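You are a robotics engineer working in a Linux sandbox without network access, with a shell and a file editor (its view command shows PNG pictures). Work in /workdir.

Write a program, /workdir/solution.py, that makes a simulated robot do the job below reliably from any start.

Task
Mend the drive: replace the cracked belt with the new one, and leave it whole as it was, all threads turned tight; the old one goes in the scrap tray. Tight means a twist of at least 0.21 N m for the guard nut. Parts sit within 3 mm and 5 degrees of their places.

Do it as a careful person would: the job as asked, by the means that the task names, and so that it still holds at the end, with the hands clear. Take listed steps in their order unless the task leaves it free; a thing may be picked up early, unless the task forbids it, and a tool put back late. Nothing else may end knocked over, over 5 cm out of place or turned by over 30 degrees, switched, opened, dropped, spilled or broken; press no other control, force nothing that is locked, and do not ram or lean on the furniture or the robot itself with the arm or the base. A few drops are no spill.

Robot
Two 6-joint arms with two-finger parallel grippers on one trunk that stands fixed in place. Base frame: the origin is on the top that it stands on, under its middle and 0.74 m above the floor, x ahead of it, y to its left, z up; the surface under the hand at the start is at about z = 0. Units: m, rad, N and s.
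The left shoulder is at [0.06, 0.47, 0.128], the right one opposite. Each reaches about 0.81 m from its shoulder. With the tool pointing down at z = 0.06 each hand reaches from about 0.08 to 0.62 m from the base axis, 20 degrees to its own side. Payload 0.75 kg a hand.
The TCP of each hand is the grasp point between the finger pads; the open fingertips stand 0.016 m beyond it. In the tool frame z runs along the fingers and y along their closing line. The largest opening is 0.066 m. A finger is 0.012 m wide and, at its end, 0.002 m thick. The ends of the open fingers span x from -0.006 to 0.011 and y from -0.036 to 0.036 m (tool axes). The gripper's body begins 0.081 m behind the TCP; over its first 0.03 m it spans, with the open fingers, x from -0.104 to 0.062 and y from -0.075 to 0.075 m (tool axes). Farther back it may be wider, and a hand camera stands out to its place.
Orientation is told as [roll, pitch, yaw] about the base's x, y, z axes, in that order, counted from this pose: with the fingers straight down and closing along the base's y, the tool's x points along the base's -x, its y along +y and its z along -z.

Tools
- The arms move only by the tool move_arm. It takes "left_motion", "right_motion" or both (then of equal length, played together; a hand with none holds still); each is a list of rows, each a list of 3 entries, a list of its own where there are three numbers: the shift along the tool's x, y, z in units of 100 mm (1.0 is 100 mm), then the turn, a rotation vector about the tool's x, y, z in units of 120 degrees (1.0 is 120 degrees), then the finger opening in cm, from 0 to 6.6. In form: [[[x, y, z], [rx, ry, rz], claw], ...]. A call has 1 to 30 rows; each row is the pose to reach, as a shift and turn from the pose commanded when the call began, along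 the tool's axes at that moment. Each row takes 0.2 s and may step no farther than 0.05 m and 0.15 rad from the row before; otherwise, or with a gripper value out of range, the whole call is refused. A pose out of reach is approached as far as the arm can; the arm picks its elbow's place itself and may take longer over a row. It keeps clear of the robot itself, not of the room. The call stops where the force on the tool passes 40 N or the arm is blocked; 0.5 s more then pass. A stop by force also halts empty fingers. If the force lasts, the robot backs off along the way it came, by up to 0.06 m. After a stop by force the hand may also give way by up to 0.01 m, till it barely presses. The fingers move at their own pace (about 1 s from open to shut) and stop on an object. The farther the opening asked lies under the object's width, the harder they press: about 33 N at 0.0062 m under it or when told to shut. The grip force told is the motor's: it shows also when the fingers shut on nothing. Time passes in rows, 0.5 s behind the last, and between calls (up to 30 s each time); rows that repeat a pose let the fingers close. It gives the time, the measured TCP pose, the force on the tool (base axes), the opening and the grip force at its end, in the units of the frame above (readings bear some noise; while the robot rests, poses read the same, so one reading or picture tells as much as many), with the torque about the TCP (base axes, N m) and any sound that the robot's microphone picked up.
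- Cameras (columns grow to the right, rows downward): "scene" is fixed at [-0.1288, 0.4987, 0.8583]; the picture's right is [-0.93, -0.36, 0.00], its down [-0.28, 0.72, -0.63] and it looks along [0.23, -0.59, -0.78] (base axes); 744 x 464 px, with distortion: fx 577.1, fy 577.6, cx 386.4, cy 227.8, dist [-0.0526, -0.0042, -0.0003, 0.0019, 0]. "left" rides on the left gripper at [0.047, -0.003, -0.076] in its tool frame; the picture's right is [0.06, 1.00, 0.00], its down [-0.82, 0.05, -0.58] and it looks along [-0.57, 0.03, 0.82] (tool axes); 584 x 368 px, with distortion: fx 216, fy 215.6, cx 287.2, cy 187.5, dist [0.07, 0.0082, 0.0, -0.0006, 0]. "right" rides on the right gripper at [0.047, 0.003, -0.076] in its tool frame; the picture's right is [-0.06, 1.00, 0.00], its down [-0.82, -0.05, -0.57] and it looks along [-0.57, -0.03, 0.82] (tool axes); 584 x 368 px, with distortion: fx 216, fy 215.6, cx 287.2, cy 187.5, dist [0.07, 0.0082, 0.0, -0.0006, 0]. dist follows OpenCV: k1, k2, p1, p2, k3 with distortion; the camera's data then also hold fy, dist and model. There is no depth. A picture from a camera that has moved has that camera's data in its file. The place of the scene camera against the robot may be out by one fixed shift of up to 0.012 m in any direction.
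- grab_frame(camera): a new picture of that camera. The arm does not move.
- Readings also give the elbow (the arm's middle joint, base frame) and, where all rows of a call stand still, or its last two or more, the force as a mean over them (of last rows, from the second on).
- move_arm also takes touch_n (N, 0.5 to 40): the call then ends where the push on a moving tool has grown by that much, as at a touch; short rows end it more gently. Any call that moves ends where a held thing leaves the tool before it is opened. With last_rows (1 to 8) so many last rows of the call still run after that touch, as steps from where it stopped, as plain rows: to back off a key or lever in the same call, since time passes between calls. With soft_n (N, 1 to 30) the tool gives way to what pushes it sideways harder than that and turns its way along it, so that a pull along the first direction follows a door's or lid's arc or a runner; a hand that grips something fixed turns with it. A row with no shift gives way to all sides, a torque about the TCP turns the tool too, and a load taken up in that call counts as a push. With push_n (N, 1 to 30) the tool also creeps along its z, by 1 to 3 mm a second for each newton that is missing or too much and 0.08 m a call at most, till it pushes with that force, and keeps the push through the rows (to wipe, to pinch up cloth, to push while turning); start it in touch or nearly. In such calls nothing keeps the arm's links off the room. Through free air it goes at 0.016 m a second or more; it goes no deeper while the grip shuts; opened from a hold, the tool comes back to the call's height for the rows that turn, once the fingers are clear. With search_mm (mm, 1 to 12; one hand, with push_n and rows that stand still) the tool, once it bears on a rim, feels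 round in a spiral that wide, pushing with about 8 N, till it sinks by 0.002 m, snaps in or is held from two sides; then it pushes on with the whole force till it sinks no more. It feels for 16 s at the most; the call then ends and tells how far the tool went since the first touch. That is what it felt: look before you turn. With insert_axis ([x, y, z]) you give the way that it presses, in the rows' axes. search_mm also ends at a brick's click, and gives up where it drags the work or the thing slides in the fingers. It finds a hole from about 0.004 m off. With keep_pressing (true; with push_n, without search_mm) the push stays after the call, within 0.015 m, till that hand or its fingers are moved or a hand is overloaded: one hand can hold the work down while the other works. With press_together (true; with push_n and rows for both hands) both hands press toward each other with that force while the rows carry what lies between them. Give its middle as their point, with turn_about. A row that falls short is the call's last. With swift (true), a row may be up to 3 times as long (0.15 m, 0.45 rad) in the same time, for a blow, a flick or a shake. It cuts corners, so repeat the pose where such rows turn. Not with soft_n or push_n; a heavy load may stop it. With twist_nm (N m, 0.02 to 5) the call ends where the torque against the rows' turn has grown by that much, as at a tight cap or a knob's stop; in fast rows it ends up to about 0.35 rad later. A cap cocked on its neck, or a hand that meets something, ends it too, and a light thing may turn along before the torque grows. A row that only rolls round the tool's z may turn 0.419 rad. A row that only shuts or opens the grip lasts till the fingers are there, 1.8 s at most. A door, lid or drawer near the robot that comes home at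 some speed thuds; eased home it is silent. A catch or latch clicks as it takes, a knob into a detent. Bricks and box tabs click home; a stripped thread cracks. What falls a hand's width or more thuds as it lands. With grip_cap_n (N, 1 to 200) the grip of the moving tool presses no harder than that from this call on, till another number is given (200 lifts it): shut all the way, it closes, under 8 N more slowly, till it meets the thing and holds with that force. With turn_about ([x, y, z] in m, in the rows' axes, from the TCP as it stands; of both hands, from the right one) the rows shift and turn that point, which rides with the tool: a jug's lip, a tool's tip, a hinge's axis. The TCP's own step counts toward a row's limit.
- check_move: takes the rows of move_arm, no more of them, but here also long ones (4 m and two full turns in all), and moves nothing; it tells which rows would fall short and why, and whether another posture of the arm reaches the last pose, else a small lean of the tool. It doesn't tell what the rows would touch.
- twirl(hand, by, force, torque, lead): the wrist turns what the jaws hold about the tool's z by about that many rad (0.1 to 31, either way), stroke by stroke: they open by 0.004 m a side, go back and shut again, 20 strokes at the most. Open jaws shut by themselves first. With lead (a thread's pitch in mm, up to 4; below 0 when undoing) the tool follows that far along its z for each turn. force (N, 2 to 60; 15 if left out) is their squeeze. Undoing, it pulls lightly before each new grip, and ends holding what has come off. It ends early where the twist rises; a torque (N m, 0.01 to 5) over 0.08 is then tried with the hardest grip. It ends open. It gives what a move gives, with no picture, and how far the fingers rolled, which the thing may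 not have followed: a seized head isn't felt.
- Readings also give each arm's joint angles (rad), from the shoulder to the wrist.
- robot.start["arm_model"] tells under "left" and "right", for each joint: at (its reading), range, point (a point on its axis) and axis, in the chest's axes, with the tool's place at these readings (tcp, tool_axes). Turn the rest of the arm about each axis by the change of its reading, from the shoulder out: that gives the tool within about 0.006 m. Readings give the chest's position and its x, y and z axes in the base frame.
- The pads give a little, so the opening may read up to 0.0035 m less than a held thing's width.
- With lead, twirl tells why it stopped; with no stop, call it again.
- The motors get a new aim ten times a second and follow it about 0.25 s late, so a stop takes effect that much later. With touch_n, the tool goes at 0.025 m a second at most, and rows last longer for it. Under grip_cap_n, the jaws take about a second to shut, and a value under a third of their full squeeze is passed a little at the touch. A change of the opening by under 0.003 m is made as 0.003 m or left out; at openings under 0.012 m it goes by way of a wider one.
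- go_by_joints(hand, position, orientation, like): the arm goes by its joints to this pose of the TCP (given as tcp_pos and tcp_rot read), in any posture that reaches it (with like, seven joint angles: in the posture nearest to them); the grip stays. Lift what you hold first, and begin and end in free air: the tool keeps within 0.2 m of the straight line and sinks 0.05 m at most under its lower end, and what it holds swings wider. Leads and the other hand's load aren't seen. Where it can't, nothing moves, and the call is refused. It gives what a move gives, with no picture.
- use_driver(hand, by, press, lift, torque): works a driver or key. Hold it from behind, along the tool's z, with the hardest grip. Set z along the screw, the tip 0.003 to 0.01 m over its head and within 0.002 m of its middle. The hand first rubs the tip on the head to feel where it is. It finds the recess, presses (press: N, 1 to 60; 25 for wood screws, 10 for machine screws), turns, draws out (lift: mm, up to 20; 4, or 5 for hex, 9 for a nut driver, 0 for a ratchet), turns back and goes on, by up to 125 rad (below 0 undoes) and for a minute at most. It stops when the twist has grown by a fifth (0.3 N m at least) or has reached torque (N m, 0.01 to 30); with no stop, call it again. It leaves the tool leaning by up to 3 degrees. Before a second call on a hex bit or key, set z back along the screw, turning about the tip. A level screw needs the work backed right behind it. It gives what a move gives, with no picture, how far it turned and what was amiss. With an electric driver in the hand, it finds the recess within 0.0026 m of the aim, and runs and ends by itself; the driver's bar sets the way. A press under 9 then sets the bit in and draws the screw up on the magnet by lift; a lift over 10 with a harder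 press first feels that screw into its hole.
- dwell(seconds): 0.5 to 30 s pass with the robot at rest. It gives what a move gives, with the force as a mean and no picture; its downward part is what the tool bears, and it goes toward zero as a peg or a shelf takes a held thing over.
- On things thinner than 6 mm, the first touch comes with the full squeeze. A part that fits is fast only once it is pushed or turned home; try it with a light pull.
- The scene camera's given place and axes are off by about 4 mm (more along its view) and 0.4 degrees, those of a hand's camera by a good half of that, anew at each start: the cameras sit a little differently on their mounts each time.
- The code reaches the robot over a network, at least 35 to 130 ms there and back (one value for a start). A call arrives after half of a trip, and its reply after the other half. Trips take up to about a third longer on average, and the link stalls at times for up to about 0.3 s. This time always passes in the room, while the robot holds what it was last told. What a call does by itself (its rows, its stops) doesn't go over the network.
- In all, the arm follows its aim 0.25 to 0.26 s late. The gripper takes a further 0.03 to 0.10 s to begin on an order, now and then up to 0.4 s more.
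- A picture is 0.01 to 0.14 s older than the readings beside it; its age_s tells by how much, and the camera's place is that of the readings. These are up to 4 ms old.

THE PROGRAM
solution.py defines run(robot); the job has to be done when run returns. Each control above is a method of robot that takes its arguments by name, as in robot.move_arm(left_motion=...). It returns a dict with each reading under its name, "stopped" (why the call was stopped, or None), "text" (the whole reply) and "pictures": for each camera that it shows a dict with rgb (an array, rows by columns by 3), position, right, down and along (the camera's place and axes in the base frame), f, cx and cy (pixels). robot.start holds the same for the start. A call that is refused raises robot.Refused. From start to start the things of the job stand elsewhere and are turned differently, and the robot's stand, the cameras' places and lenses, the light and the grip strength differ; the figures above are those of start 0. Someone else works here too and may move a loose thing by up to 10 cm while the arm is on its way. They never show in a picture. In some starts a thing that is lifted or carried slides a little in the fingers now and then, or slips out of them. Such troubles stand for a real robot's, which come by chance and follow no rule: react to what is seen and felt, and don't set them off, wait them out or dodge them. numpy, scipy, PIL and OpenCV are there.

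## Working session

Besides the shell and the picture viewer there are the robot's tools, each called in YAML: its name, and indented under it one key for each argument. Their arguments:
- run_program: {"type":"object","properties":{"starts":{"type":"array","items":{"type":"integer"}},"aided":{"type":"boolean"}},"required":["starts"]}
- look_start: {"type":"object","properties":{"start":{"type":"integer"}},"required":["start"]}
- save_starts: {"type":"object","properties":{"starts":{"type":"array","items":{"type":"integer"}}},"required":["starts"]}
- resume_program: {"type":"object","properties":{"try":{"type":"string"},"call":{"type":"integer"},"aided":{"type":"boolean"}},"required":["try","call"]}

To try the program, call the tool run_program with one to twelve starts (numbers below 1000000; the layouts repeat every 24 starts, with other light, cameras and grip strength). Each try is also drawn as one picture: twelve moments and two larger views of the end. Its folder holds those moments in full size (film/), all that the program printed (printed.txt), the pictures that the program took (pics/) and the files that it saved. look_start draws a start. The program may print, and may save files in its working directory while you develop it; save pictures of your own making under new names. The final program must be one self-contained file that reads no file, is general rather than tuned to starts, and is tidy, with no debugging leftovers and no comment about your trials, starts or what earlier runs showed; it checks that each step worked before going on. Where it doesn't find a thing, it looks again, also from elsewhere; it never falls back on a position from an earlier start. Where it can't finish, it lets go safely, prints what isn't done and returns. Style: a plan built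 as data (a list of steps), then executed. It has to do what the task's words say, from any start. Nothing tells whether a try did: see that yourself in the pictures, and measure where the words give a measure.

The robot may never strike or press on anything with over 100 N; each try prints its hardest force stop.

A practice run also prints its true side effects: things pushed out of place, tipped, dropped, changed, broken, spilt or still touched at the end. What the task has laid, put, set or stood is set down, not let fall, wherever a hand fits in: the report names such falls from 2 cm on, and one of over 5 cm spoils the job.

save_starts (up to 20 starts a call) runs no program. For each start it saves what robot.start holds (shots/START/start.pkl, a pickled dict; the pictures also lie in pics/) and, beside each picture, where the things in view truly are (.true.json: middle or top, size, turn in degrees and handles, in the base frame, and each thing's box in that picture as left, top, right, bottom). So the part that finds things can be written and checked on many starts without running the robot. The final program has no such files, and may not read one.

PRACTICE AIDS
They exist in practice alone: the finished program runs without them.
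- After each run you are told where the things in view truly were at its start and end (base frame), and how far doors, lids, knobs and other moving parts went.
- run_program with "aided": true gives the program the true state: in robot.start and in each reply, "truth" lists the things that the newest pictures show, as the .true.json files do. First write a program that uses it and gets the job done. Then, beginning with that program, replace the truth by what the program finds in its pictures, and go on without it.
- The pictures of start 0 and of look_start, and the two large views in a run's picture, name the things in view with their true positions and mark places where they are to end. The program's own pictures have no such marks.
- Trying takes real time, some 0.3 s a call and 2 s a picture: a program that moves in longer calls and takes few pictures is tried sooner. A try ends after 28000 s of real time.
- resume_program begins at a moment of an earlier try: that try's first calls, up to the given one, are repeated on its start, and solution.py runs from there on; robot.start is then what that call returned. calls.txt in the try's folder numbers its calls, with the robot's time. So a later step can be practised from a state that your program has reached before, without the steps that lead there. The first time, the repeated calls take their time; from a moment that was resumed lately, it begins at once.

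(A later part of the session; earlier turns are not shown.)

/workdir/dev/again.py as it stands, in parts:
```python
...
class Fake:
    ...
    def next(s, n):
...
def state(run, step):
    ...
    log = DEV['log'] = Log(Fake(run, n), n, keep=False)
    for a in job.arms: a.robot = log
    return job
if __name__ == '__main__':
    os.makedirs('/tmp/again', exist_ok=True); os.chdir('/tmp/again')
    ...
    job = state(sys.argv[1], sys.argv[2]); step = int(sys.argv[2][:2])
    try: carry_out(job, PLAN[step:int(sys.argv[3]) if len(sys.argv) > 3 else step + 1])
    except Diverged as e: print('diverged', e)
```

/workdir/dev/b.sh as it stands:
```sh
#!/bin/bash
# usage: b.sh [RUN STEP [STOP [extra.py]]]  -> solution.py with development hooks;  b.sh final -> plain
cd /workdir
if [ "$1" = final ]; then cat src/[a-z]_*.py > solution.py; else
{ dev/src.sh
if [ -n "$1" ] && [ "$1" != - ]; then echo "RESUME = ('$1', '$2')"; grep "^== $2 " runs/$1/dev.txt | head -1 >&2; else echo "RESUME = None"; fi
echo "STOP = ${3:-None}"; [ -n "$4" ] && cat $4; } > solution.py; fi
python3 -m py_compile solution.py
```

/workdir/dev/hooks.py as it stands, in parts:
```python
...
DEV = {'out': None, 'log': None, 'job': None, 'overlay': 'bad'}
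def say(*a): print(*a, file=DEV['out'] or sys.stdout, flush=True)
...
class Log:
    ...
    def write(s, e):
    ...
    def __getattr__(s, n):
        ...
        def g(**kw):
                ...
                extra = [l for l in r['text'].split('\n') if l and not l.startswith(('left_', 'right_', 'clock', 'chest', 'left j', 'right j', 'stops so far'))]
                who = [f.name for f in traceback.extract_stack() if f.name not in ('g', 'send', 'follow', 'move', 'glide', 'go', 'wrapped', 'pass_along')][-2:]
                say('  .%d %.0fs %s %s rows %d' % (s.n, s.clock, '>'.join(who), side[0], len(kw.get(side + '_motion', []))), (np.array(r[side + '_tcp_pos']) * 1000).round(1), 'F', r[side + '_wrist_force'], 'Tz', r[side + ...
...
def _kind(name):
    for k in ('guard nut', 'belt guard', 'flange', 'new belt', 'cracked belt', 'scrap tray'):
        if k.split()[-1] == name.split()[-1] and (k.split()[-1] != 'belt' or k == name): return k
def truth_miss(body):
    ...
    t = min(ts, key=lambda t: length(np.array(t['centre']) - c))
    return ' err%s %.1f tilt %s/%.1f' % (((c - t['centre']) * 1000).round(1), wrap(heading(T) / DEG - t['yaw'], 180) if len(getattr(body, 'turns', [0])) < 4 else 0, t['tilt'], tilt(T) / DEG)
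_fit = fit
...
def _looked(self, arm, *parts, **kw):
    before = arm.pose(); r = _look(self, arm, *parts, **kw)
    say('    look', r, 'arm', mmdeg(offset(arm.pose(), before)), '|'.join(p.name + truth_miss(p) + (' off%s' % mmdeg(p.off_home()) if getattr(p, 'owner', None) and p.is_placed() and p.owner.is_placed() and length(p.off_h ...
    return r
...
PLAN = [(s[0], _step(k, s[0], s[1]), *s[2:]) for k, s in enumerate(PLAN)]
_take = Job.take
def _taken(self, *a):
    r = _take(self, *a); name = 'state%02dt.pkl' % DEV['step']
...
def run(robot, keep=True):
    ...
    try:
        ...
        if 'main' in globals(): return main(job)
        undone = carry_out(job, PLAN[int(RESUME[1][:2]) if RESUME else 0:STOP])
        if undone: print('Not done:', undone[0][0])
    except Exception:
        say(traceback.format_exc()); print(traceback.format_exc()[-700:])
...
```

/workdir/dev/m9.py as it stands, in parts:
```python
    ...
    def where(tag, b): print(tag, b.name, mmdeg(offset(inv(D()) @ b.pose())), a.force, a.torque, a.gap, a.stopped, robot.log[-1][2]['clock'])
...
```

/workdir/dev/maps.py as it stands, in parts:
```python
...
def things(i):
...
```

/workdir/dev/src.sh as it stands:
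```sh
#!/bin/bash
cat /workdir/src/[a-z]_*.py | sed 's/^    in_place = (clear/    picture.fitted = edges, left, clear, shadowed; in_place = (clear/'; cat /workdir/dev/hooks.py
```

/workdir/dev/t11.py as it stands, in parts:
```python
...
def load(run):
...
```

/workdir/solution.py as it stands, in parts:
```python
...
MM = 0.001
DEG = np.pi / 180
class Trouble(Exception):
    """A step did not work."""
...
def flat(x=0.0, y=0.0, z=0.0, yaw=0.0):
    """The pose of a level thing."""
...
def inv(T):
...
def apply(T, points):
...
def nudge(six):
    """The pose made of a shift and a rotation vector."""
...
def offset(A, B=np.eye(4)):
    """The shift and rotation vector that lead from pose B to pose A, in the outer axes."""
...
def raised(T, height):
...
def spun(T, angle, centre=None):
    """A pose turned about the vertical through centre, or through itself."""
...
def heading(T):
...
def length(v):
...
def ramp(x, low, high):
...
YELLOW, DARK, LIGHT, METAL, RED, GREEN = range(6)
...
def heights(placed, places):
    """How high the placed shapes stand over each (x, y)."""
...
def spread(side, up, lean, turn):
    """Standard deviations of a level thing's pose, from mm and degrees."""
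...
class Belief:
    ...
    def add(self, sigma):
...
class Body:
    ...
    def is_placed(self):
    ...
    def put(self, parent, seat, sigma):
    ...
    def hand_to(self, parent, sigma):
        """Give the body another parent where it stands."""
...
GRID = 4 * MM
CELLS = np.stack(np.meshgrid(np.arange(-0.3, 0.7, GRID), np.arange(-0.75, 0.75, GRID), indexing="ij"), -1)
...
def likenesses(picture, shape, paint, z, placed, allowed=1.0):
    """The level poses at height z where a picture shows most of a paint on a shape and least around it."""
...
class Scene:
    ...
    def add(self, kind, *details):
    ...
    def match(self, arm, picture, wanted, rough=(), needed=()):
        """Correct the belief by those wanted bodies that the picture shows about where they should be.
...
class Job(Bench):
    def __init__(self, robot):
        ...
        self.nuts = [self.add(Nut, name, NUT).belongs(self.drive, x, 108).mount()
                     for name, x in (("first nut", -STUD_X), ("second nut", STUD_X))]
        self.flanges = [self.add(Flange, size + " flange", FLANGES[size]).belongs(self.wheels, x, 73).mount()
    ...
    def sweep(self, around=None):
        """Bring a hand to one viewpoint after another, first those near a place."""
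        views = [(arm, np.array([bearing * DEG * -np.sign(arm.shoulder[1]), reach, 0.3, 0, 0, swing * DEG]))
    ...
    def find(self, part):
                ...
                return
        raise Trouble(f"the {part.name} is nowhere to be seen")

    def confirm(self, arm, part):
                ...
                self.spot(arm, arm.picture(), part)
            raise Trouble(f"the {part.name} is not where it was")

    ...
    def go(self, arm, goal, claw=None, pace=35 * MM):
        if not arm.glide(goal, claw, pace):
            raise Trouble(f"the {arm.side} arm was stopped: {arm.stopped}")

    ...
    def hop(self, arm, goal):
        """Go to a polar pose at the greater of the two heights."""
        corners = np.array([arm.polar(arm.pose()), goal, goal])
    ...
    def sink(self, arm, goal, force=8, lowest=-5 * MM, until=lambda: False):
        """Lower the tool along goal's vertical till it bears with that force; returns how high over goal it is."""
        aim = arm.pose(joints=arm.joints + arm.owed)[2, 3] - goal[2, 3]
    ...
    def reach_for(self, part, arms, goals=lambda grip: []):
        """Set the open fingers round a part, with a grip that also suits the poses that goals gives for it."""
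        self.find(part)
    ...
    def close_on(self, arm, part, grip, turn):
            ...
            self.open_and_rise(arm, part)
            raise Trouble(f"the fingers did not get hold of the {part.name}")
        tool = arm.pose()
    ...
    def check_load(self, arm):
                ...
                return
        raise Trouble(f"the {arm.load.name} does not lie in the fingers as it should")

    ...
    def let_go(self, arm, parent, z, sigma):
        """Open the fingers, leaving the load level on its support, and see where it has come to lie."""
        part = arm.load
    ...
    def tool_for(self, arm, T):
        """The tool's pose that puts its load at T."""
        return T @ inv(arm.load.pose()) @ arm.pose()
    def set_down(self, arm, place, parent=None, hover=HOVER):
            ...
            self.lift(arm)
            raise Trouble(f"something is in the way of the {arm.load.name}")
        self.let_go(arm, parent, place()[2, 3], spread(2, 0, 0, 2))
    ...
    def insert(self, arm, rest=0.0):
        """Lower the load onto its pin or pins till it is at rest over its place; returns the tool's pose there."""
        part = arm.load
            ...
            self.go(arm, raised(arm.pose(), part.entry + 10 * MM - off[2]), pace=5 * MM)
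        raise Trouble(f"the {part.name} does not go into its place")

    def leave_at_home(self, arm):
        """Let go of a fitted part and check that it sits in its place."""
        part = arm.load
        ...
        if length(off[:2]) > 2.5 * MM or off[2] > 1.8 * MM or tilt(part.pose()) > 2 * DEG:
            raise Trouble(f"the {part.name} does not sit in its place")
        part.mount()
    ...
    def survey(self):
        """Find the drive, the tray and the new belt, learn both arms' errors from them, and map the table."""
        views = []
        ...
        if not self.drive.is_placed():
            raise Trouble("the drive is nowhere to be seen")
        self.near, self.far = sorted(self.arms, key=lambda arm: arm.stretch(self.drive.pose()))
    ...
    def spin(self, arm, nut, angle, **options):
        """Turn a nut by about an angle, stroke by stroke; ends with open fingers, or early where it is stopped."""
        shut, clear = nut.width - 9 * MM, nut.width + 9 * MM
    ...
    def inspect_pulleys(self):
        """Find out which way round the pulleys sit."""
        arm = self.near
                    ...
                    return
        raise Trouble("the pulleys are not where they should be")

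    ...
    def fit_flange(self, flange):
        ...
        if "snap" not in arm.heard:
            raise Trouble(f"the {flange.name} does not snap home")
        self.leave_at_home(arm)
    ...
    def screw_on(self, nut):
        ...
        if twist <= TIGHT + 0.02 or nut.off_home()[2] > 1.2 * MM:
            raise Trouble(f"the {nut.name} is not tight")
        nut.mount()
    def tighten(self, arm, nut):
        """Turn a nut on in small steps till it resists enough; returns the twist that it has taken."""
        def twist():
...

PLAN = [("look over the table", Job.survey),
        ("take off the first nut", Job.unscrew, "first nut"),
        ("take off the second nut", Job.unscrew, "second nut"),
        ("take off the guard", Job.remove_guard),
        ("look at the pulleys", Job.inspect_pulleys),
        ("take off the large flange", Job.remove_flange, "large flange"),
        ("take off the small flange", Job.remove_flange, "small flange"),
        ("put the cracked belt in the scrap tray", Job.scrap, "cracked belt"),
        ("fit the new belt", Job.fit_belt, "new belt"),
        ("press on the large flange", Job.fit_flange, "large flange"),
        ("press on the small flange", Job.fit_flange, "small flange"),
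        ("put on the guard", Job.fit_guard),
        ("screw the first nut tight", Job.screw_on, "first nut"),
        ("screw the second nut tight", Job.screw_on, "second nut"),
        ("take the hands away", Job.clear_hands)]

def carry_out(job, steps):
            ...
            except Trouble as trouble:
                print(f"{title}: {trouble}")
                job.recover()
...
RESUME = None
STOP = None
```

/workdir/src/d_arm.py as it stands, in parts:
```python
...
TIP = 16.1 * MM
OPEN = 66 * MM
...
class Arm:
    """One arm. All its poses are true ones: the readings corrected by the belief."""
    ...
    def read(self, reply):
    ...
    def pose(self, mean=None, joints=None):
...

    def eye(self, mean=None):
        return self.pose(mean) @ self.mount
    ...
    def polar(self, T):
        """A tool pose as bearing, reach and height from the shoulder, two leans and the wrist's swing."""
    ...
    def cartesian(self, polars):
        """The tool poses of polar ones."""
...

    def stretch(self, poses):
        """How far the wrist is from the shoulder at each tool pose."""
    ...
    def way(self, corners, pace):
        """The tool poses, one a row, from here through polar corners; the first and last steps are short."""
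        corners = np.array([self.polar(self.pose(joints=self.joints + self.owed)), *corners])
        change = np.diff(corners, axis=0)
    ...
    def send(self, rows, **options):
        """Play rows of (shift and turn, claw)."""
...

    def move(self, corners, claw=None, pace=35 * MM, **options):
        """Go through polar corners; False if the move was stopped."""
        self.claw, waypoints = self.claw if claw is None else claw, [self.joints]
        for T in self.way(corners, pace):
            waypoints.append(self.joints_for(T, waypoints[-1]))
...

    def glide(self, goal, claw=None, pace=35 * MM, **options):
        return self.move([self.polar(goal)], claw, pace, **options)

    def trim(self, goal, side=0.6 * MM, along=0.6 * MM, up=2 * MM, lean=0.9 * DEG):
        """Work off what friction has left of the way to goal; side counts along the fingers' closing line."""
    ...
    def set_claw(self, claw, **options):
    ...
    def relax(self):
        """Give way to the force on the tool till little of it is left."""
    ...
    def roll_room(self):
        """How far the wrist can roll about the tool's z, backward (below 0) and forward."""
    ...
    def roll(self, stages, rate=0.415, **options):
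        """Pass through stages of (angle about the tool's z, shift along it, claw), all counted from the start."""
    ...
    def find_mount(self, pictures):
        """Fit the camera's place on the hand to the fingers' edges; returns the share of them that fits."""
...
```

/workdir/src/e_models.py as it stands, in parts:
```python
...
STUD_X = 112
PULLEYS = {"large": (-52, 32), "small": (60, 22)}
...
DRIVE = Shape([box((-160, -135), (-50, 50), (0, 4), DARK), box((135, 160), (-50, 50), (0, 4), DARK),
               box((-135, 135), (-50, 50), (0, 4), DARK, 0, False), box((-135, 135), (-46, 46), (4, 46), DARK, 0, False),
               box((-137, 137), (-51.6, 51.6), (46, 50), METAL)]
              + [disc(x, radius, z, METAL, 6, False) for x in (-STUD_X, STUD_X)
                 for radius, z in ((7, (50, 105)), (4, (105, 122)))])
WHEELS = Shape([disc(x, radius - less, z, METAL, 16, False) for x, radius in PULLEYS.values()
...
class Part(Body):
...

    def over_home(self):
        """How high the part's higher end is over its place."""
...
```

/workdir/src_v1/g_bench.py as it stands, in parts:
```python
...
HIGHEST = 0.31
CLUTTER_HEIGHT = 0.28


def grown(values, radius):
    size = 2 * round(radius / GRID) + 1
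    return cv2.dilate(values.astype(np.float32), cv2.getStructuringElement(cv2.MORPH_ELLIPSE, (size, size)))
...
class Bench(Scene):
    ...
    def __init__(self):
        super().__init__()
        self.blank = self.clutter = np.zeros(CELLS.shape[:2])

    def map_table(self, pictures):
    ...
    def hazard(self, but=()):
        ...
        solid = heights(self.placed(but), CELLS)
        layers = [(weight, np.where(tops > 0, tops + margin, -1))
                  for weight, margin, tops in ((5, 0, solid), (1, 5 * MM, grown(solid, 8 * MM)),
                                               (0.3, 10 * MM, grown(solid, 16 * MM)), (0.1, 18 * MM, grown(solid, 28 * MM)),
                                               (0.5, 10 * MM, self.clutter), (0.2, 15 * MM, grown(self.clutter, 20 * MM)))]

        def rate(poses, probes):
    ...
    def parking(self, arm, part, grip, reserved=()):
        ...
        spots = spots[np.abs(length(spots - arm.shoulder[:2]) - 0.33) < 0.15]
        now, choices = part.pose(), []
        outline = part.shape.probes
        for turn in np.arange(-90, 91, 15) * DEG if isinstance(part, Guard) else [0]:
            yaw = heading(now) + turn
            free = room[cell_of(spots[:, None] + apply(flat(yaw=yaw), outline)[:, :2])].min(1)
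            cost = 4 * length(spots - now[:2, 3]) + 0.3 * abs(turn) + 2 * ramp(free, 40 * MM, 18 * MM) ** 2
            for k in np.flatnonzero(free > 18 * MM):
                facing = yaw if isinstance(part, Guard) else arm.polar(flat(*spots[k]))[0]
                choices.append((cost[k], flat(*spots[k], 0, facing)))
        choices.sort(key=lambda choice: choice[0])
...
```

```bash
cd /workdir && cat > src/h_job.py <<'E'


# ---------------------------------------------------------------- the job

REST = np.array([0, 0.25, HIGHEST, 0, 0, 0])
TABLE_MIDDLE = flat(0.15)
HIGH_VIEWS = [(0.22, 0.28, 0), (0.30, 0.29, 80), (0.30, 0.29, -80)]
LOW_VIEWS = [(0.28, 0.19, 30), (0.36, 0.19, -25), (0.45, 0.18, 0)]
PULLEY_VIEWS = [(0.28, 0.18, 0), (0.36, 0.17, 0), (0.3, 0.2, 30)]
SHELVES = np.array([0, 8, 18, 50, 108]) * MM
SLIDES = [(1, 0), (3, 0), (3, -10 * DEG), (3, 10 * DEG), (3, -20 * DEG), (3, 20 * DEG)]
NUDGES = np.array([[0, 0], [0, 0], [0, 1.5], [0, -1.5], [1.5, 0], [-1.5, 0]]) * MM
SMALL_END = flat(PULLEYS["small"][0] * MM)
PITCH = 1.25 * MM
THREAD = 5.6 * 2 * np.pi
FREE_NUT = 7 * MM
TIGHT = 0.21


class Job(Bench):
    def __init__(self, robot):
        super().__init__()
        self.arms = [Arm(robot, self.belief, side) for side in ("left", "right")]
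        self.add(Body, "stand", STAND).put(None, np.eye(4), np.zeros(6))
        self.drive, self.wheels = self.add(Part, "drive", DRIVE), self.add(Body, "pulleys", WHEELS)
        self.guard = self.add(Guard, "guard", GUARD).belongs(self.drive, 0, 90).mount()
        self.nuts = [self.add(Nut, name, NUT).belongs(self.drive, x, 108).mount()
                     for name, x in (("first nut", -STUD_X), ("second nut", STUD_X))]
        self.flanges = [self.add(Flange, size + " flange", FLANGES[size]).belongs(self.wheels, x, 73).mount()
                        for size, (x, _) in PULLEYS.items()]
        self.old_belt = self.add(Belt, "cracked belt", BELT).belongs(self.wheels, 0, 56).mount()
        self.new_belt = self.add(NewBelt, "new belt", BELT).belongs(self.wheels, 0, 56)
        self.tray = self.add(Tray, "scrap tray", TRAY)
        self.near, self.far = self.arms
        self.bad_views = []

    def named(self, name):
        return next(body for body in self.bodies if body.name == name)

    # ---- looking

    def landmarks(self):
        mounted = [part for part in (self.guard, *self.nuts) if part.parent is part.owner]
        if self.guard not in mounted:
            mounted = [part for part in (*self.flanges, self.old_belt, self.new_belt) if part.parent is part.owner]
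        return [self.drive, *mounted]

    def look(self, arm, *parts, rough=(), picture=None):
        """Correct the belief by a picture; returns how well it shows the parts, or 0 if they are not there."""
        others = [body for body in self.landmarks() if body not in parts]
        shares = self.match(arm, picture or arm.picture(), [*parts, *others], rough, parts)
        return min(shares[body] for body in parts or shares) if shares else 0

    def guess(self, arm, picture, part, parent, seat, sigma):
        """Try whether a picture shows a part at about some place."""
        part.put(parent, seat, part.doubt(sigma))
        if not self.look(arm, part, picture=picture):
            part.parent = part.seat = None
        return part.is_placed()

    def spot(self, arm, picture, part, levels=(0.0,), allowed=True):
        """Seek a part in a picture, lying on one of some levels."""
        placed = self.placed([part])
        support = heights(placed, CELLS)
        for z in levels:
            here = allowed & (np.abs(support - z) < MM) & (length(CELLS - arm.pose()[:2, 3]) < 0.3)
            for T in likenesses(picture, part.shape, part.paint, z, placed, here) if here.any() else []:
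                if self.guess(arm, picture, part, None, T, spread(10, 0, 0, 6)):
                    return True
        return False

    def spot_drive(self, arm, picture):
        nearby = length(CELLS - arm.pose()[:2, 3]) < 0.3
        for T in likenesses(picture, GUARD, YELLOW, self.guard.place[2, 3], self.placed(), nearby):
            self.drive.put(None, T @ inv(self.guard.place), spread(50, 0, 0, 10))
            if self.look(arm, self.guard, rough=[self.drive, self.guard], picture=picture):
                return True
            self.drive.seat = None
        return False

    def sweep(self, around=None):
        """Bring a hand to one viewpoint after another, first those near a place."""
        views = [(arm, arm.cartesian([[-side * bearing * DEG, reach, 0.3, 0, 0, swing * DEG]]))
                 for arm, side in zip(self.arms, (1, -1)) if not arm.load for bearing in (100, 70, 40, 10, -30)
                 for reach, swing in ((0.22, 0), (0.34, 70), (0.34, -70), (0.42, 0))]
        if around is not None:
            views.sort(key=lambda view: length(apply(view[1][0], [-0.05, 0, 0.3]) - around))
        for arm, view in views:
            if self.hazard()(view, hand_probes(arm.claw))[0] < 0.5:
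                self.travel(arm, view[0])
                yield arm

    def find(self, part):
        """Look for a part whose place is not known, from more and more viewpoints and in a growing circle."""
        if part.is_placed():
            return
        for number, arm in enumerate(self.sweep(part.last_place)):
            picture = arm.picture()
            if part.last_place is None:
                self.spot(arm, picture, part)
            elif not (part.is_near_home(part.last_place)
                      and self.guess(arm, picture, part, part.owner, part.place, spread(1.5, 5, 3, 1))):
                circle = length(CELLS - part.last_place[:2]) < 0.13 + 0.02 * number
                self.spot(arm, picture, part, SHELVES, circle & (self.clutter < 0.05))
            if part.is_placed():
                return
        raise Trouble(f"the {part.name} is nowhere to be seen")

    def sees(self, arm, part):
        picture = arm.picture()
        return self.look(arm, part, picture=picture) or self.look(arm, part, rough=[part], picture=picture)

    def confirm(self, arm, part, loose=False):
        """Make sure that a part is where it should be; if not, a loose one has to be found anew."""
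        if not self.sees(arm, part):
            self.bad_views.append(arm.pose())
            if loose or not part.parent:
                part.lose()
            raise Trouble(f"the {part.name} is not where it was")

    def sees_load(self, arm):
        """Measure anew how the load lies in the fingers; False if it cannot be made out."""
        part, picture, belief = arm.load, arm.picture(), self.belief
        before = best = part.seat, belief.mean, belief.cov
        record = 0
        for scale, lean in SLIDES:
            if record < 0.8:
                part.seat, belief.mean, belief.cov = before
                part.slide(scale, lean)
                share = self.look(arm, part, picture=picture)
                if share > record + 0.1:
                    record, best = share, (part.seat, belief.mean, belief.cov)
        part.seat, belief.mean, belief.cov = best
        return record > 0

    def check_load(self, arm):
        if not self.sees_load(arm):
            raise Trouble(f"the {arm.load.name} does not lie in the fingers as it should")

    # ---- moving

    def go(self, arm, goal, pace, **options):
        self.pass_along(arm, [arm.polar(goal)], pace=pace, **options)

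    def pass_along(self, arm, corners, **options):
        if not arm.move(corners, **options):
            raise Trouble(f"the {arm.side} arm was stopped: {arm.stopped}")

    def travel(self, arm, goal):
        for other in self.arms:
            if other is not arm and length(other.polar(other.pose()) - REST) > 0.2:
                self.pass_along(other, self.route(other, other.cartesian([REST])[0]))
        self.pass_along(arm, self.route(arm, goal))

    def hop(self, arm, goal):
        """Go to a polar pose at the greater of the two heights."""
        corners = np.array([arm.polar(arm.pose()), goal, goal])
        corners[:2, 2] = corners[:, 2].max()
        self.pass_along(arm, corners)

    def rise(self, arm, height, pace=5 * MM):
        """Draw the tool straight up, as far as the arm reaches."""
        goal = raised(arm.pose(), height)
        while arm.stretch(goal) > 0.598 and goal[2, 3] > arm.pose()[2, 3] + 2 * MM:
            goal = raised(goal, -2 * MM)
        for _ in range(4):
            self.go(arm, goal, pace, wound=0)
            if arm.pose()[2, 3] > goal[2, 3] - 6 * MM:
                return
        raise Trouble(f"the {arm.side} arm does not come up")

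    def sink(self, arm, goal, force=10, lowest=-5 * MM, until=lambda: False):
        """Lower the tool along goal's vertical till it bears with that force; returns how high over goal it is."""
        aim = arm.aim()[2, 3] - goal[2, 3]
        while True:
            height = arm.pose()[2, 3] - goal[2, 3]
            lag = height - aim
            if arm.force[2] > force and lag > 0.5 * MM or lag > 15 * MM or height < lowest or until():
                return height
            aim -= 3.5 * MM if height > 3 * MM else 2 * MM
            if not arm.feel([raised(goal, aim)]):
                return arm.pose()[2, 3] - goal[2, 3]

    # ---- handling

    def reach_for(self, part, arms, goals=lambda grip: []):
        """Set the open fingers round a part, with a grip that also suits the poses that goals gives for it."""
        self.find(part)
        choices = []
        for arm, grip, turn in product(arms, part.grips, part.turns):
            T = spun(part.pose() @ grip, turn)
            failed = sum(length(offset(T, view) * [1, 1, 0, 0.03, 0.03, 0.03]) < 0.02 for view in self.bad_views)
            choices.append(((arm, grip, turn), arm, [T, *goals(grip)], 4 * abs(turn) * (part.span > 0) + failed))
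        arm, grip, turn = self.easiest(choices, [part, self.old_belt, self.wheels], part.claw)

        def target():
            return spun(part.pose() @ grip, turn)

        arm.claw = part.claw
        self.travel(arm, raised(target(), HOVER))
        self.confirm(arm, part)
        self.go(arm, raised(target(), 0.6 * HOVER), 8 * MM)
        self.go(arm, target(), 6 * MM)
        for _ in range(2):
            arm.trim(target(), 1.2 * MM, 2.5 * MM if isinstance(part, Belt) else 1.3 * MM)
            self.confirm(arm, part)
            if length(offset(target(), arm.pose())[:2]) < 2.5 * MM:
                break
        return arm, grip, turn

    def pick_up(self, arm, part, grip, turn):
        arm.set_claw(0)
        if not 0.5 * part.width < arm.gap < part.width + 3 * MM:
            self.bad_views.append(arm.pose())
            self.open_and_rise(arm, part)
            raise Trouble(f"the fingers did not get hold of the {part.name}")
        tool = arm.pose()
        slip = offset(inv(tool) @ spun(part.pose(), turn, tool[:3, 3]) @ grip)
        part.put(arm, nudge(slip * [1, 0, 1, 0, 1, 0]) @ inv(grip), part.doubt(IN_HAND / 2))
        arm.load, part.grip = part, grip
        self.rise(arm, 40 * MM)
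        self.check_load(arm)

    def take(self, part, arms, goals=lambda grip: []):
        """Grip a part and lift it clear; returns the arm that has it."""
        if part.parent not in self.arms:
            arm, grip, turn = self.reach_for(part, arms, goals)
            self.pick_up(arm, part, grip, turn)
        return part.parent

    def open_and_rise(self, arm, part):
        arm.load = None
        arm.set_claw(part.claw)
        self.rise(arm, HOVER, 8 * MM)

    def let_go(self, arm, parent, z, sigma):
        """Open the fingers, leaving the load level on its support, and see where it has come to lie."""
        part = arm.load
        arm.relax()
        T = part.pose() if parent is None else inv(parent.pose()) @ part.pose()
        part.put(parent, flat(*T[:2, 3], z, heading(T)), part.doubt(sigma))
        self.open_and_rise(arm, part)
        if not self.sees(arm, part):
            self.rise(arm, HOVER, 8 * MM)
            self.confirm(arm, part, loose=True)

    def tool_for(self, arm, T):
        """The tool's pose that puts its load at T."""
        return T @ inv(arm.load.pose()) @ arm.pose()

    def set_down(self, arm, place, parent=None, hover=HOVER):
        self.travel(arm, self.tool_for(arm, raised(place(), hover)))
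        seen = self.sees_load(arm)
        if parent:
            self.confirm(arm, parent)
        if seen:
            self.go(arm, self.tool_for(arm, raised(place(), 8 * MM)), 8 * MM)
        if self.sink(arm, self.tool_for(arm, place()), 6) > 6 * MM and seen:
            self.blank = self.blank & (length(CELLS - place()[:2, 3]) > 0.04)
            raise Trouble(f"something is in the way of the {arm.load.name}")
        self.let_go(arm, parent, place()[2, 3], spread(2, 0, 0, 2))

    def park(self, arm):
        part, reserved = arm.load, []
        if self.guard.parent is self.drive:
            facing = min(Guard.grips, key=lambda grip: strain(arm, self.guard.pose() @ grip))
            reserved = [(GUARD, self.parking(arm, self.guard, facing))]
        spot = self.parking(arm, part, inv(part.pose()) @ arm.pose(), reserved)
        self.set_down(arm, lambda: spot)

    def line_up(self, arm, goal, side, along, lean):
        """Bring the load to where goal says, measuring it in the fingers on the way."""
        self.check_load(arm)
        self.go(arm, goal(), 7 * MM)
        for _ in range(2):
            arm.trim(goal(), side, along, 2.5 * MM, lean)
            self.check_load(arm)
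            if length(offset(goal(), arm.pose())[:2]) < 1.5 * min(side, along):
                return

    def back_out(self, arm):
        arm.relax()
        self.rise(arm, arm.load.entry + 12 * MM - arm.load.off_home()[2])

    def insert(self, arm, rest=0.0):
        """Lower the load onto its pin or pins till it is at rest over its place; returns the tool's pose there."""
        part = arm.load
        turn = self.easiest([(turn, arm, [self.tool_for(arm, spun(part.home(), turn))], 0) for turn in part.turns],
                            [part], part.claw)

        def goal(shift, height):
            return self.tool_for(arm, spun(part.home(), turn) @ flat(*shift, height))

        self.travel(arm, goal(NUDGES[0], part.entry + 25 * MM))
        for shift in NUDGES:
            self.line_up(arm, lambda: goal(shift, part.entry + 4 * MM), part.play, part.play, 1.2 * DEG)
            self.sink(arm, goal(shift, rest))
            self.sees_load(arm)
            if part.over_home() < rest + 0.35 * (part.entry - rest):
                return goal(shift, rest)
            self.back_out(arm)
        raise Trouble(f"the {part.name} does not go into its place")

    def leave_at_home(self, arm):
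        """Let go of a fitted part and check that it sits in its place."""
        part = arm.load
        self.let_go(arm, part.owner, part.place[2, 3], spread(0.7, 2, 1.5, 0.5))
        if part.over_home() > 0.45 * part.entry:
            raise Trouble(f"the {part.name} does not sit in its place")
        part.mount()

    def spin(self, arm, nut, angle, **options):
        """Turn a nut by about an angle, stroke by stroke; ends with open fingers, or early where it is stopped."""
        shut, clear = nut.width - 9 * MM, nut.width + 9 * MM
        room = arm.roll_room()[::int(np.sign(angle))]
        stroke = room[1] - room[0]
        arm.roll([(room[0], 0, nut.claw)])
        for left in range(int(np.ceil(angle / stroke)), 0, -1):
            advance = stroke / (2 * np.pi) * PITCH
            arm.roll([(0, 0, shut), (stroke, advance, shut)], **options)
            stopped = arm.stopped
            arm.roll([(0, 0, clear)] + [(-stroke, 0, clear)] * (left > 1 and not stopped))
            if stopped:
                return

    def tighten(self, arm, nut):
        """Turn a nut on in small steps till it resists enough; returns the twist that it has taken."""
        def twist():
            return -arm.torque @ arm.pose()[:3, 2]

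        arm.roll([(arm.roll_room().mean() - 50 * DEG, 0, nut.width + 9 * MM)])
        idle, twists = [], [0, 0]
        for _ in range(4):
            arm.roll([(5 * DEG, 0, arm.claw)] * 2)
            idle.append(twist())
        arm.set_claw(0)
        while len(twists) < 16 and np.mean(twists[-2:]) < TIGHT + 0.07:
            arm.roll([(5 * DEG, 0, 0)] * 2)
            twists.append(twist() - np.mean(idle))
        arm.roll([(-2 * DEG, 0, 0), (-2 * DEG, 0, nut.width + 9 * MM)])
        return np.convolve(twists, [0.5, 0.5]).max()

    # ---- the steps

    def survey(self):
        """Find the drive, the tray and the new belt, learn both arms' errors from them, and map the table."""
        views = []

        def record(arm):
            views.append((arm, arm.picture()))
            arm.find_mount([picture for other, picture in views if other is arm])
            views[-1][1].camera = arm.eye()
            return views[-1][1]

        def study(arm, rough=()):
            picture = record(arm)
            if self.look(arm, rough=rough, picture=picture):
                for part in (self.tray, self.new_belt):
                    if not part.is_placed():
                        self.spot(arm, picture, part)

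        def draw_map():
            for arm, picture in views:
                picture.camera = arm.pose(joints=picture.joints) @ arm.mount
            self.map_table([picture for _, picture in views])

        for arm, side in zip(self.arms, (1, -1)):
            for swing in (70, -60):
                self.hop(arm, REST + [0, 0, 0, 0, 0, side * swing * DEG])
                record(arm)
        for arm in self.arms:
            if not self.drive.is_placed():
                self.hop(arm, arm.viewpoint(TABLE_MIDDLE, *HIGH_VIEWS[0]))
                self.spot_drive(arm, record(arm))
        if not (self.drive.is_placed() or any(self.spot_drive(arm, record(arm)) for arm in self.sweep())):
            raise Trouble("the drive is nowhere to be seen")
        self.near, self.far = sorted(self.arms, key=lambda arm: arm.stretch(self.drive.pose()))
        for arm in (self.near, self.far):
            for k, details in enumerate(HIGH_VIEWS):
                self.hop(arm, arm.viewpoint(self.drive.pose(), *details))
                study(arm, [] if k else [self.drive, self.guard])
            self.hop(arm, arm.viewpoint(self.drive.pose(), *HIGH_VIEWS[0]))
        draw_map()
        for arm, details in product((self.far, self.near), LOW_VIEWS):
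            self.travel(arm, arm.cartesian([arm.viewpoint(self.drive.pose(), *details)])[0])
            study(arm)
        self.find(self.tray)
        self.find(self.new_belt)
        draw_map()

    def unscrew(self, nut):
        self.find(nut)
        if nut.parent is self.drive:
            arm, grip, _ = self.reach_for(nut, [self.near])
            for _ in range(3):
                self.spin(arm, nut, -(THREAD + np.pi) * max(0, 1 - nut.off_home()[2] / FREE_NUT) - np.pi)
                arm.roll([(arm.roll_room().mean(), 0, nut.claw)])
                nut.put(self.drive, raised(nut.place, FREE_NUT), spread(0.3, 3, 0.5, 0))
                self.confirm(arm, nut)
                if nut.off_home()[2] > FREE_NUT - 0.8 * MM:
                    break
            turn = heading(arm.pose()) - heading(nut.pose() @ grip)
            arm.trim(spun(nut.pose() @ grip, turn), 1 * MM, 1 * MM)
            self.pick_up(arm, nut, grip, turn)
        self.take_off(nut)

    def take_off(self, part):
        self.park(self.take(part, self.arms))

    def inspect_pulleys(self):
        """Find out which way round the pulleys sit."""
        for details in PULLEY_VIEWS:
            self.travel(self.near, self.near.cartesian([self.near.viewpoint(self.drive.pose(), *details)])[0])
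            picture = self.near.picture()
            for yaw in (0, np.pi):
                self.wheels.put(self.drive, flat(yaw=yaw), np.zeros(6))
                if self.look(self.near, *self.flanges, picture=picture):
                    return
        raise Trouble("the pulleys are not where they should be")

    def scrap(self, belt):
        def place(grip, yaw):
            """The belt's pose in the tray, with room for the outer finger."""
            return self.tray.pose() @ flat(0, 0, 8 * MM, yaw) @ flat(0, -12 * MM * np.sign(grip[1, 3]))

        def easier(grip, arms):
            return min((0, np.pi), key=lambda yaw: min(strain(arm, place(grip, yaw) @ grip) for arm in arms))

        self.find(self.tray)
        arm = self.take(belt, self.arms, lambda grip: [place(grip, easier(grip, self.arms)) @ grip])
        yaw = easier(belt.grip, [arm])
        self.set_down(arm, lambda: place(belt.grip, yaw), self.tray, 55 * MM)

    def fit_belt(self, belt):
        """Dip the belt's small end round its pulley, draw it snug there, and lower the large end."""
        arm = self.take(belt, self.arms, lambda grip: [belt.home() @ grip] * 2)

        def goal(x, y, z, pitch):
            """The tool's pose with the belt's small end so many mm off its place, and pitched there in degrees."""
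            off = nudge([x * MM, y * MM, z * MM, 0, pitch * DEG, 0])
            return self.tool_for(arm, belt.home() @ SMALL_END @ off @ inv(SMALL_END))

        def pull():
            return arm.force @ belt.home()[:3, 0]

        self.travel(arm, goal(0, 0, 39, 0))
        for y in (0, 0, 1.5, -1.5):
            self.line_up(arm, lambda: goal(7, y, 23, 7), 0.6 * MM, 2.5 * MM, 0.9 * DEG)
            self.sink(arm, goal(7, y, 9, 7), lowest=2 * MM)
            arm.feel([goal(4, y, 9, 7)])
            drag = max(pull(), 3)
            for x in np.arange(2.5, -6, -1.5):
                if not arm.feel([goal(x, y, 9, 7)]) or pull() > drag + 5:
                    break
            arm.relax()
            self.check_load(arm)
            x, y, z = (inv(belt.home() @ SMALL_END) @ belt.pose() @ SMALL_END)[:3, 3] / MM
            if z < 16 and abs(x) < 5:
                arm.feel([goal(x, y, 8, 5.5), goal(x, y, 4, 2.5)], 1.2 * MM)
                if self.work_down(arm, goal(x, y, 0, 0)):
                    return self.leave_at_home(arm)
            self.back_out(arm)
        raise Trouble(f"the {belt.name} does not go over the pulleys")

    def work_down(self, arm, goal):
        """Press the hooked belt down, swinging it about the small pulley till it drops round the large one."""
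        centre = (arm.load.home() @ SMALL_END)[:3, 3]
        for swing in np.array([0, 2, 4]) * DEG:
            if swing:
                pressing = raised(goal, arm.aim()[2, 3] - goal[2, 3])
                arm.feel([spun(pressing, angle, centre) for angle in (swing, -swing, 0)], 0.4 * MM)
            self.sink(arm, goal)
            self.sees_load(arm)
            if arm.load.over_home() < 10 * MM:
                return True
        return False

    def fit_flange(self, flange):
        arm = self.take(flange, self.arms)
        arm.heard = ""
        self.sink(arm, self.insert(arm), 36, until=lambda: "snap" in arm.heard)
        if "snap" not in arm.heard:
            arm.send([(np.zeros(6), 0)] * 6, push_n=30)
        if "snap" not in arm.heard:
            raise Trouble(f"the {flange.name} does not snap home")
        self.leave_at_home(arm)

    def fit_guard(self, guard):
        arm = self.take(guard, self.arms, lambda grip: [guard.home() @ grip])
        self.insert(arm)
        self.leave_at_home(arm)

    def screw_on(self, nut):
        self.find(nut)
        if nut.parent is not self.drive or nut.off_home()[2] > FREE_NUT + 3 * MM:
            arm = self.take(nut, [self.near])
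            self.insert(arm, FREE_NUT)
            arm.relax()
            nut.put(self.drive, raised(nut.place, FREE_NUT), spread(0.3, 1, 0.5, 0))
            self.open_and_rise(arm, nut)
        arm, _, _ = self.reach_for(nut, [self.near])
        if nut.off_home()[2] > FREE_NUT - 1 * MM:
            self.spin(arm, nut, THREAD - 2.5 * np.pi)
        tight = False
        for _ in range(4):
            if not tight:
                self.spin(arm, nut, 3 * np.pi, twist_nm=0.12, rate=0.25)
                tight = self.tighten(arm, nut) > TIGHT + 0.02
        arm.roll([(arm.roll_room().mean(), 0, nut.claw)])
        nut.put(self.drive, nut.place, spread(0.3, 3, 0.5, 0))
        self.open_and_rise(arm, nut)
        self.confirm(arm, nut, loose=not tight)
        if not tight or nut.off_home()[2] > 2 * MM:
            raise Trouble(f"the {nut.name} is not tight")
        nut.mount()

    def clear_hands(self):
        for arm in self.arms:
            self.travel(arm, arm.cartesian([REST])[0])

    # ---- when a step fails

    def recover(self):
        """Empty the hands and get them off the work: what is on its pins stays there, anything else is parked."""
        for arm in self.arms:
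            part = arm.load
            if part and arm.gap < 0.4 * part.width:
                part.lose()
                arm.load = None
            arm.relax()
            if arm.load and part.is_near_home(part.pose()[:3, 3]) and part.over_home() < part.entry - 3 * MM:
                part.hand_to(part.owner, part.doubt(spread(1, 3, 2, 1)))
                arm.load = None
            if not arm.load:
                arm.set_claw(np.clip(arm.gap + 10 * MM, max(arm.claw, 20 * MM), OPEN))
            if arm.pose()[2, 3] < 0.2:
                self.rise(arm, 30 * MM)
            if arm.load:
                self.park(arm)

    def unload(self):
        """Set down what a hand still holds right where it is."""
        for arm in self.arms:
            if arm.load:
                part = arm.load
                self.sink(arm, raised(arm.pose(), TIP - arm.pose()[2, 3]), 6, 0)
                part.lose()
                self.open_and_rise(arm, part)


PLAN = [("look over the table", Job.survey),
        ("take off the first nut", Job.unscrew, "first nut"),
        ("take off the second nut", Job.unscrew, "second nut"),
        ("take off the guard", Job.take_off, "guard"),
        ("look at the pulleys", Job.inspect_pulleys),
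        ("take off the large flange", Job.take_off, "large flange"),
        ("take off the small flange", Job.take_off, "small flange"),
        ("put the cracked belt in the scrap tray", Job.scrap, "cracked belt"),
        ("fit the new belt", Job.fit_belt, "new belt"),
        ("press on the large flange", Job.fit_flange, "large flange"),
        ("press on the small flange", Job.fit_flange, "small flange"),
        ("put on the guard", Job.fit_guard, "guard"),
        ("screw the first nut tight", Job.screw_on, "first nut"),
        ("screw the second nut tight", Job.screw_on, "second nut"),
        ("take the hands away", Job.clear_hands)]
WAY_OUT = [("empty the hands", Job.recover), ("set down what is held", Job.unload), PLAN[-1]]
TRIES = 5


def attempt(robot, job, step, again=False):
    """Do one step; False if it did not work."""
    title, action, *names = step
    try:
        if again:
            job.recover()
        action(job, *map(job.named, names))
        return True
    except (Trouble, robot.Refused) as trouble:
        print(f"{title}: {trouble}")
        return False


def carry_out(robot, job, steps):
    for number, step in enumerate(steps):
        if not any(attempt(robot, job, step, again=count > 0) for count in range(TRIES)):
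            for last in WAY_OUT:
                attempt(robot, job, last)
            print("Not done: " + "; ".join(title for title, *_ in steps[number:]))
            return
    print("The belt is replaced and the drive is whole again.")


def run(robot):
    carry_out(robot, Job(robot), PLAN)
E
python3 - <<'E'
def sub(path, old, new, count=1):
    s=open(path).read()
    assert s.count(old)==1, (path, old, s.count(old))
    open(path,'w').write(s.replace(old,new))
p='/workdir/src/d_arm.py'
sub(p,'''    def move(self, corners, claw=None, pace=35 * MM, **options):
        """Go through polar corners; False if the move was stopped."""
        self.claw, waypoints = self.claw if claw is None else claw, [self.joints]
''','''    def move(self, corners, pace=35 * MM, **options):
        """Go through polar corners; False if the move was stopped."""
        waypoints = [self.joints]
''')
sub(p,'''    def glide(self, goal, claw=None, pace=35 * MM, **options):
        return self.move([self.polar(goal)], claw, pace, **options)
''','''    def feel(self, goals, pace=2 * MM):
        """Go through poses where something may be in the way; False if the move was stopped."""
        return self.move([self.polar(goal) for goal in goals], pace, wound=1)
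''')
sub(p,'''self.polar(self.pose(joints=self.joints + self.owed))''','''self.polar(self.aim())''')
sub(p,'''    def eye(self, mean=None):''','''    def aim(self):
        """Where the tool would stand if nothing held it back."""
        return self.pose(joints=self.joints + self.owed)

    def eye(self, mean=None):''')
sub(p,'''    def stretch(self, poses):''','''    def viewpoint(self, towards, reach, z, swing):
        """An upright polar pose on the line from the shoulder towards a thing; swing is in degrees."""
        return np.array([self.polar(towards)[0], reach, z, 0, 0, swing * DEG])

    def stretch(self, poses):''')
p='/workdir/src/e_models.py'
sub(p,'''    def over_home(self):''','''    def is_near_home(self, point):
        return self.owner is not None and length((point - self.home()[:3, 3])[:2]) < 12 * MM

    def over_home(self):''')
p='/workdir/src/g_bench.py'
sub(p,'''        self.blank = self.clutter = np.zeros(CELLS.shape[:2])''','''        self.clutter = np.zeros(CELLS.shape[:2])
        self.blank = self.clutter > 0''')
sub(p,'''        layers = [(weight, np.where(tops > 0, tops + margin, -1))
                  for weight, margin, tops in ((5, 0, solid), (1, 5 * MM, grown(solid, 8 * MM)),
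                                               (0.3, 10 * MM, grown(solid, 16 * MM)), (0.1, 18 * MM, grown(solid, 28 * MM)),
                                               (0.5, 10 * MM, self.clutter), (0.2, 15 * MM, grown(self.clutter, 20 * MM)))]
''','''        layers = [(weight, grown(np.where(tops > 0, tops + above * MM, -1), beside * MM))
                  for tops, margins in ((solid, SOLID_MARGINS), (self.clutter, CLUTTER_MARGINS))
                  for weight, above, beside in margins]
''')
sub(p,'''CLUTTER_HEIGHT = 0.28
''','''CLUTTER_HEIGHT = 0.28
# The cost of coming within so many mm above and beside known and unknown things.
SOLID_MARGINS = [(5, 0, 0), (1, 5, 8), (0.3, 10, 16), (0.1, 18, 28)]
CLUTTER_MARGINS = [(0.5, 10, 0), (0.2, 15, 20), (0.05, 15, 48)]
''')
sub(p,'''        now, choices = part.pose(), []
        outline = part.shape.probes
        for turn in np.arange(-90, 91, 15) * DEG if isinstance(part, Guard) else [0]:
            yaw = heading(now) + turn
            free = room[cell_of(spots[:, None] + apply(flat(yaw=yaw), outline)[:, :2])].min(1)
            cost = 4 * length(spots - now[:2, 3]) + 0.3 * abs(turn) + 2 * ramp(free, 40 * MM, 18 * MM) ** 2
            for k in np.flatnonzero(free > 18 * MM):
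                facing = yaw if isinstance(part, Guard) else arm.polar(flat(*spots[k]))[0]
''','''        crowded = ramp(ndimage.distance_transform_edt(self.clutter < 0.03)[cell_of(spots)] * GRID, 0.14, 0.04)
        now, choices = part.pose(), []
        for turn in np.arange(-90, 91, 15) * DEG if part.span else [0]:
            yaw = heading(now) + turn
            free = room[cell_of(spots[:, None] + apply(flat(yaw=yaw), part.shape.probes)[:, :2])].min(1)
            cost = 4 * length(spots - now[:2, 3]) + 0.3 * abs(turn) + 2 * ramp(free, 40 * MM, 18 * MM) ** 2
            cost += 2 * crowded
            for k in np.flatnonzero(free > 18 * MM):
                facing = yaw if part.span else arm.polar(flat(*spots[k]))[0]
''')
p='/workdir/dev/hooks.py'
sub(p,"""        undone = carry_out(job, PLAN[int(RESUME[1][:2]) if RESUME else 0:STOP])
        if undone: print('Not done:', undone[0][0])
""","""        carry_out(log, job, PLAN[int(RESUME[1][:2]) if RESUME else 0:STOP])
""")
sub(p,"'glide', 'go',","'feel', 'go', 'rise', 'attempt',")
sub(p,"len(getattr(body, 'turns', [0])) < 4","getattr(body, 'span', 1)")
sub(p,"say('    look', r, ","say('    look %.2f' % r, ")
sub(p,"_take = Job.take\n","""_recover = Job.recover
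def _recovered(self):
    say('== recover (call %d)' % DEV['log'].n)
    try: _recover(self)
    except Trouble as e:
        say('!! TROUBLE recover', e); raise
Job.recover = _recovered
_take = Job.take
""")
sub('/workdir/dev/again.py',"try: carry_out(job, ","try: carry_out(DEV['log'], job, ")
sub('/workdir/dev/again.py',"    for a in job.arms: a.robot = log\n","    for a in job.arms: a.robot = log\n    job.__dict__.setdefault('bad_views', [])\n")
E
dev/b.sh - 0; python3 -m pyflakes solution.py 2>&1 | head; awk 'length>120{print FILENAME": "FNR}' src/*.py
```

```text
python3.13: No module named pyflakes
src/e_models.py: 25
src/e_models.py: 44
src/g_bench.py: 55
src/g_bench.py: 76
src/g_bench.py: 85
src/g_bench.py: 93
```

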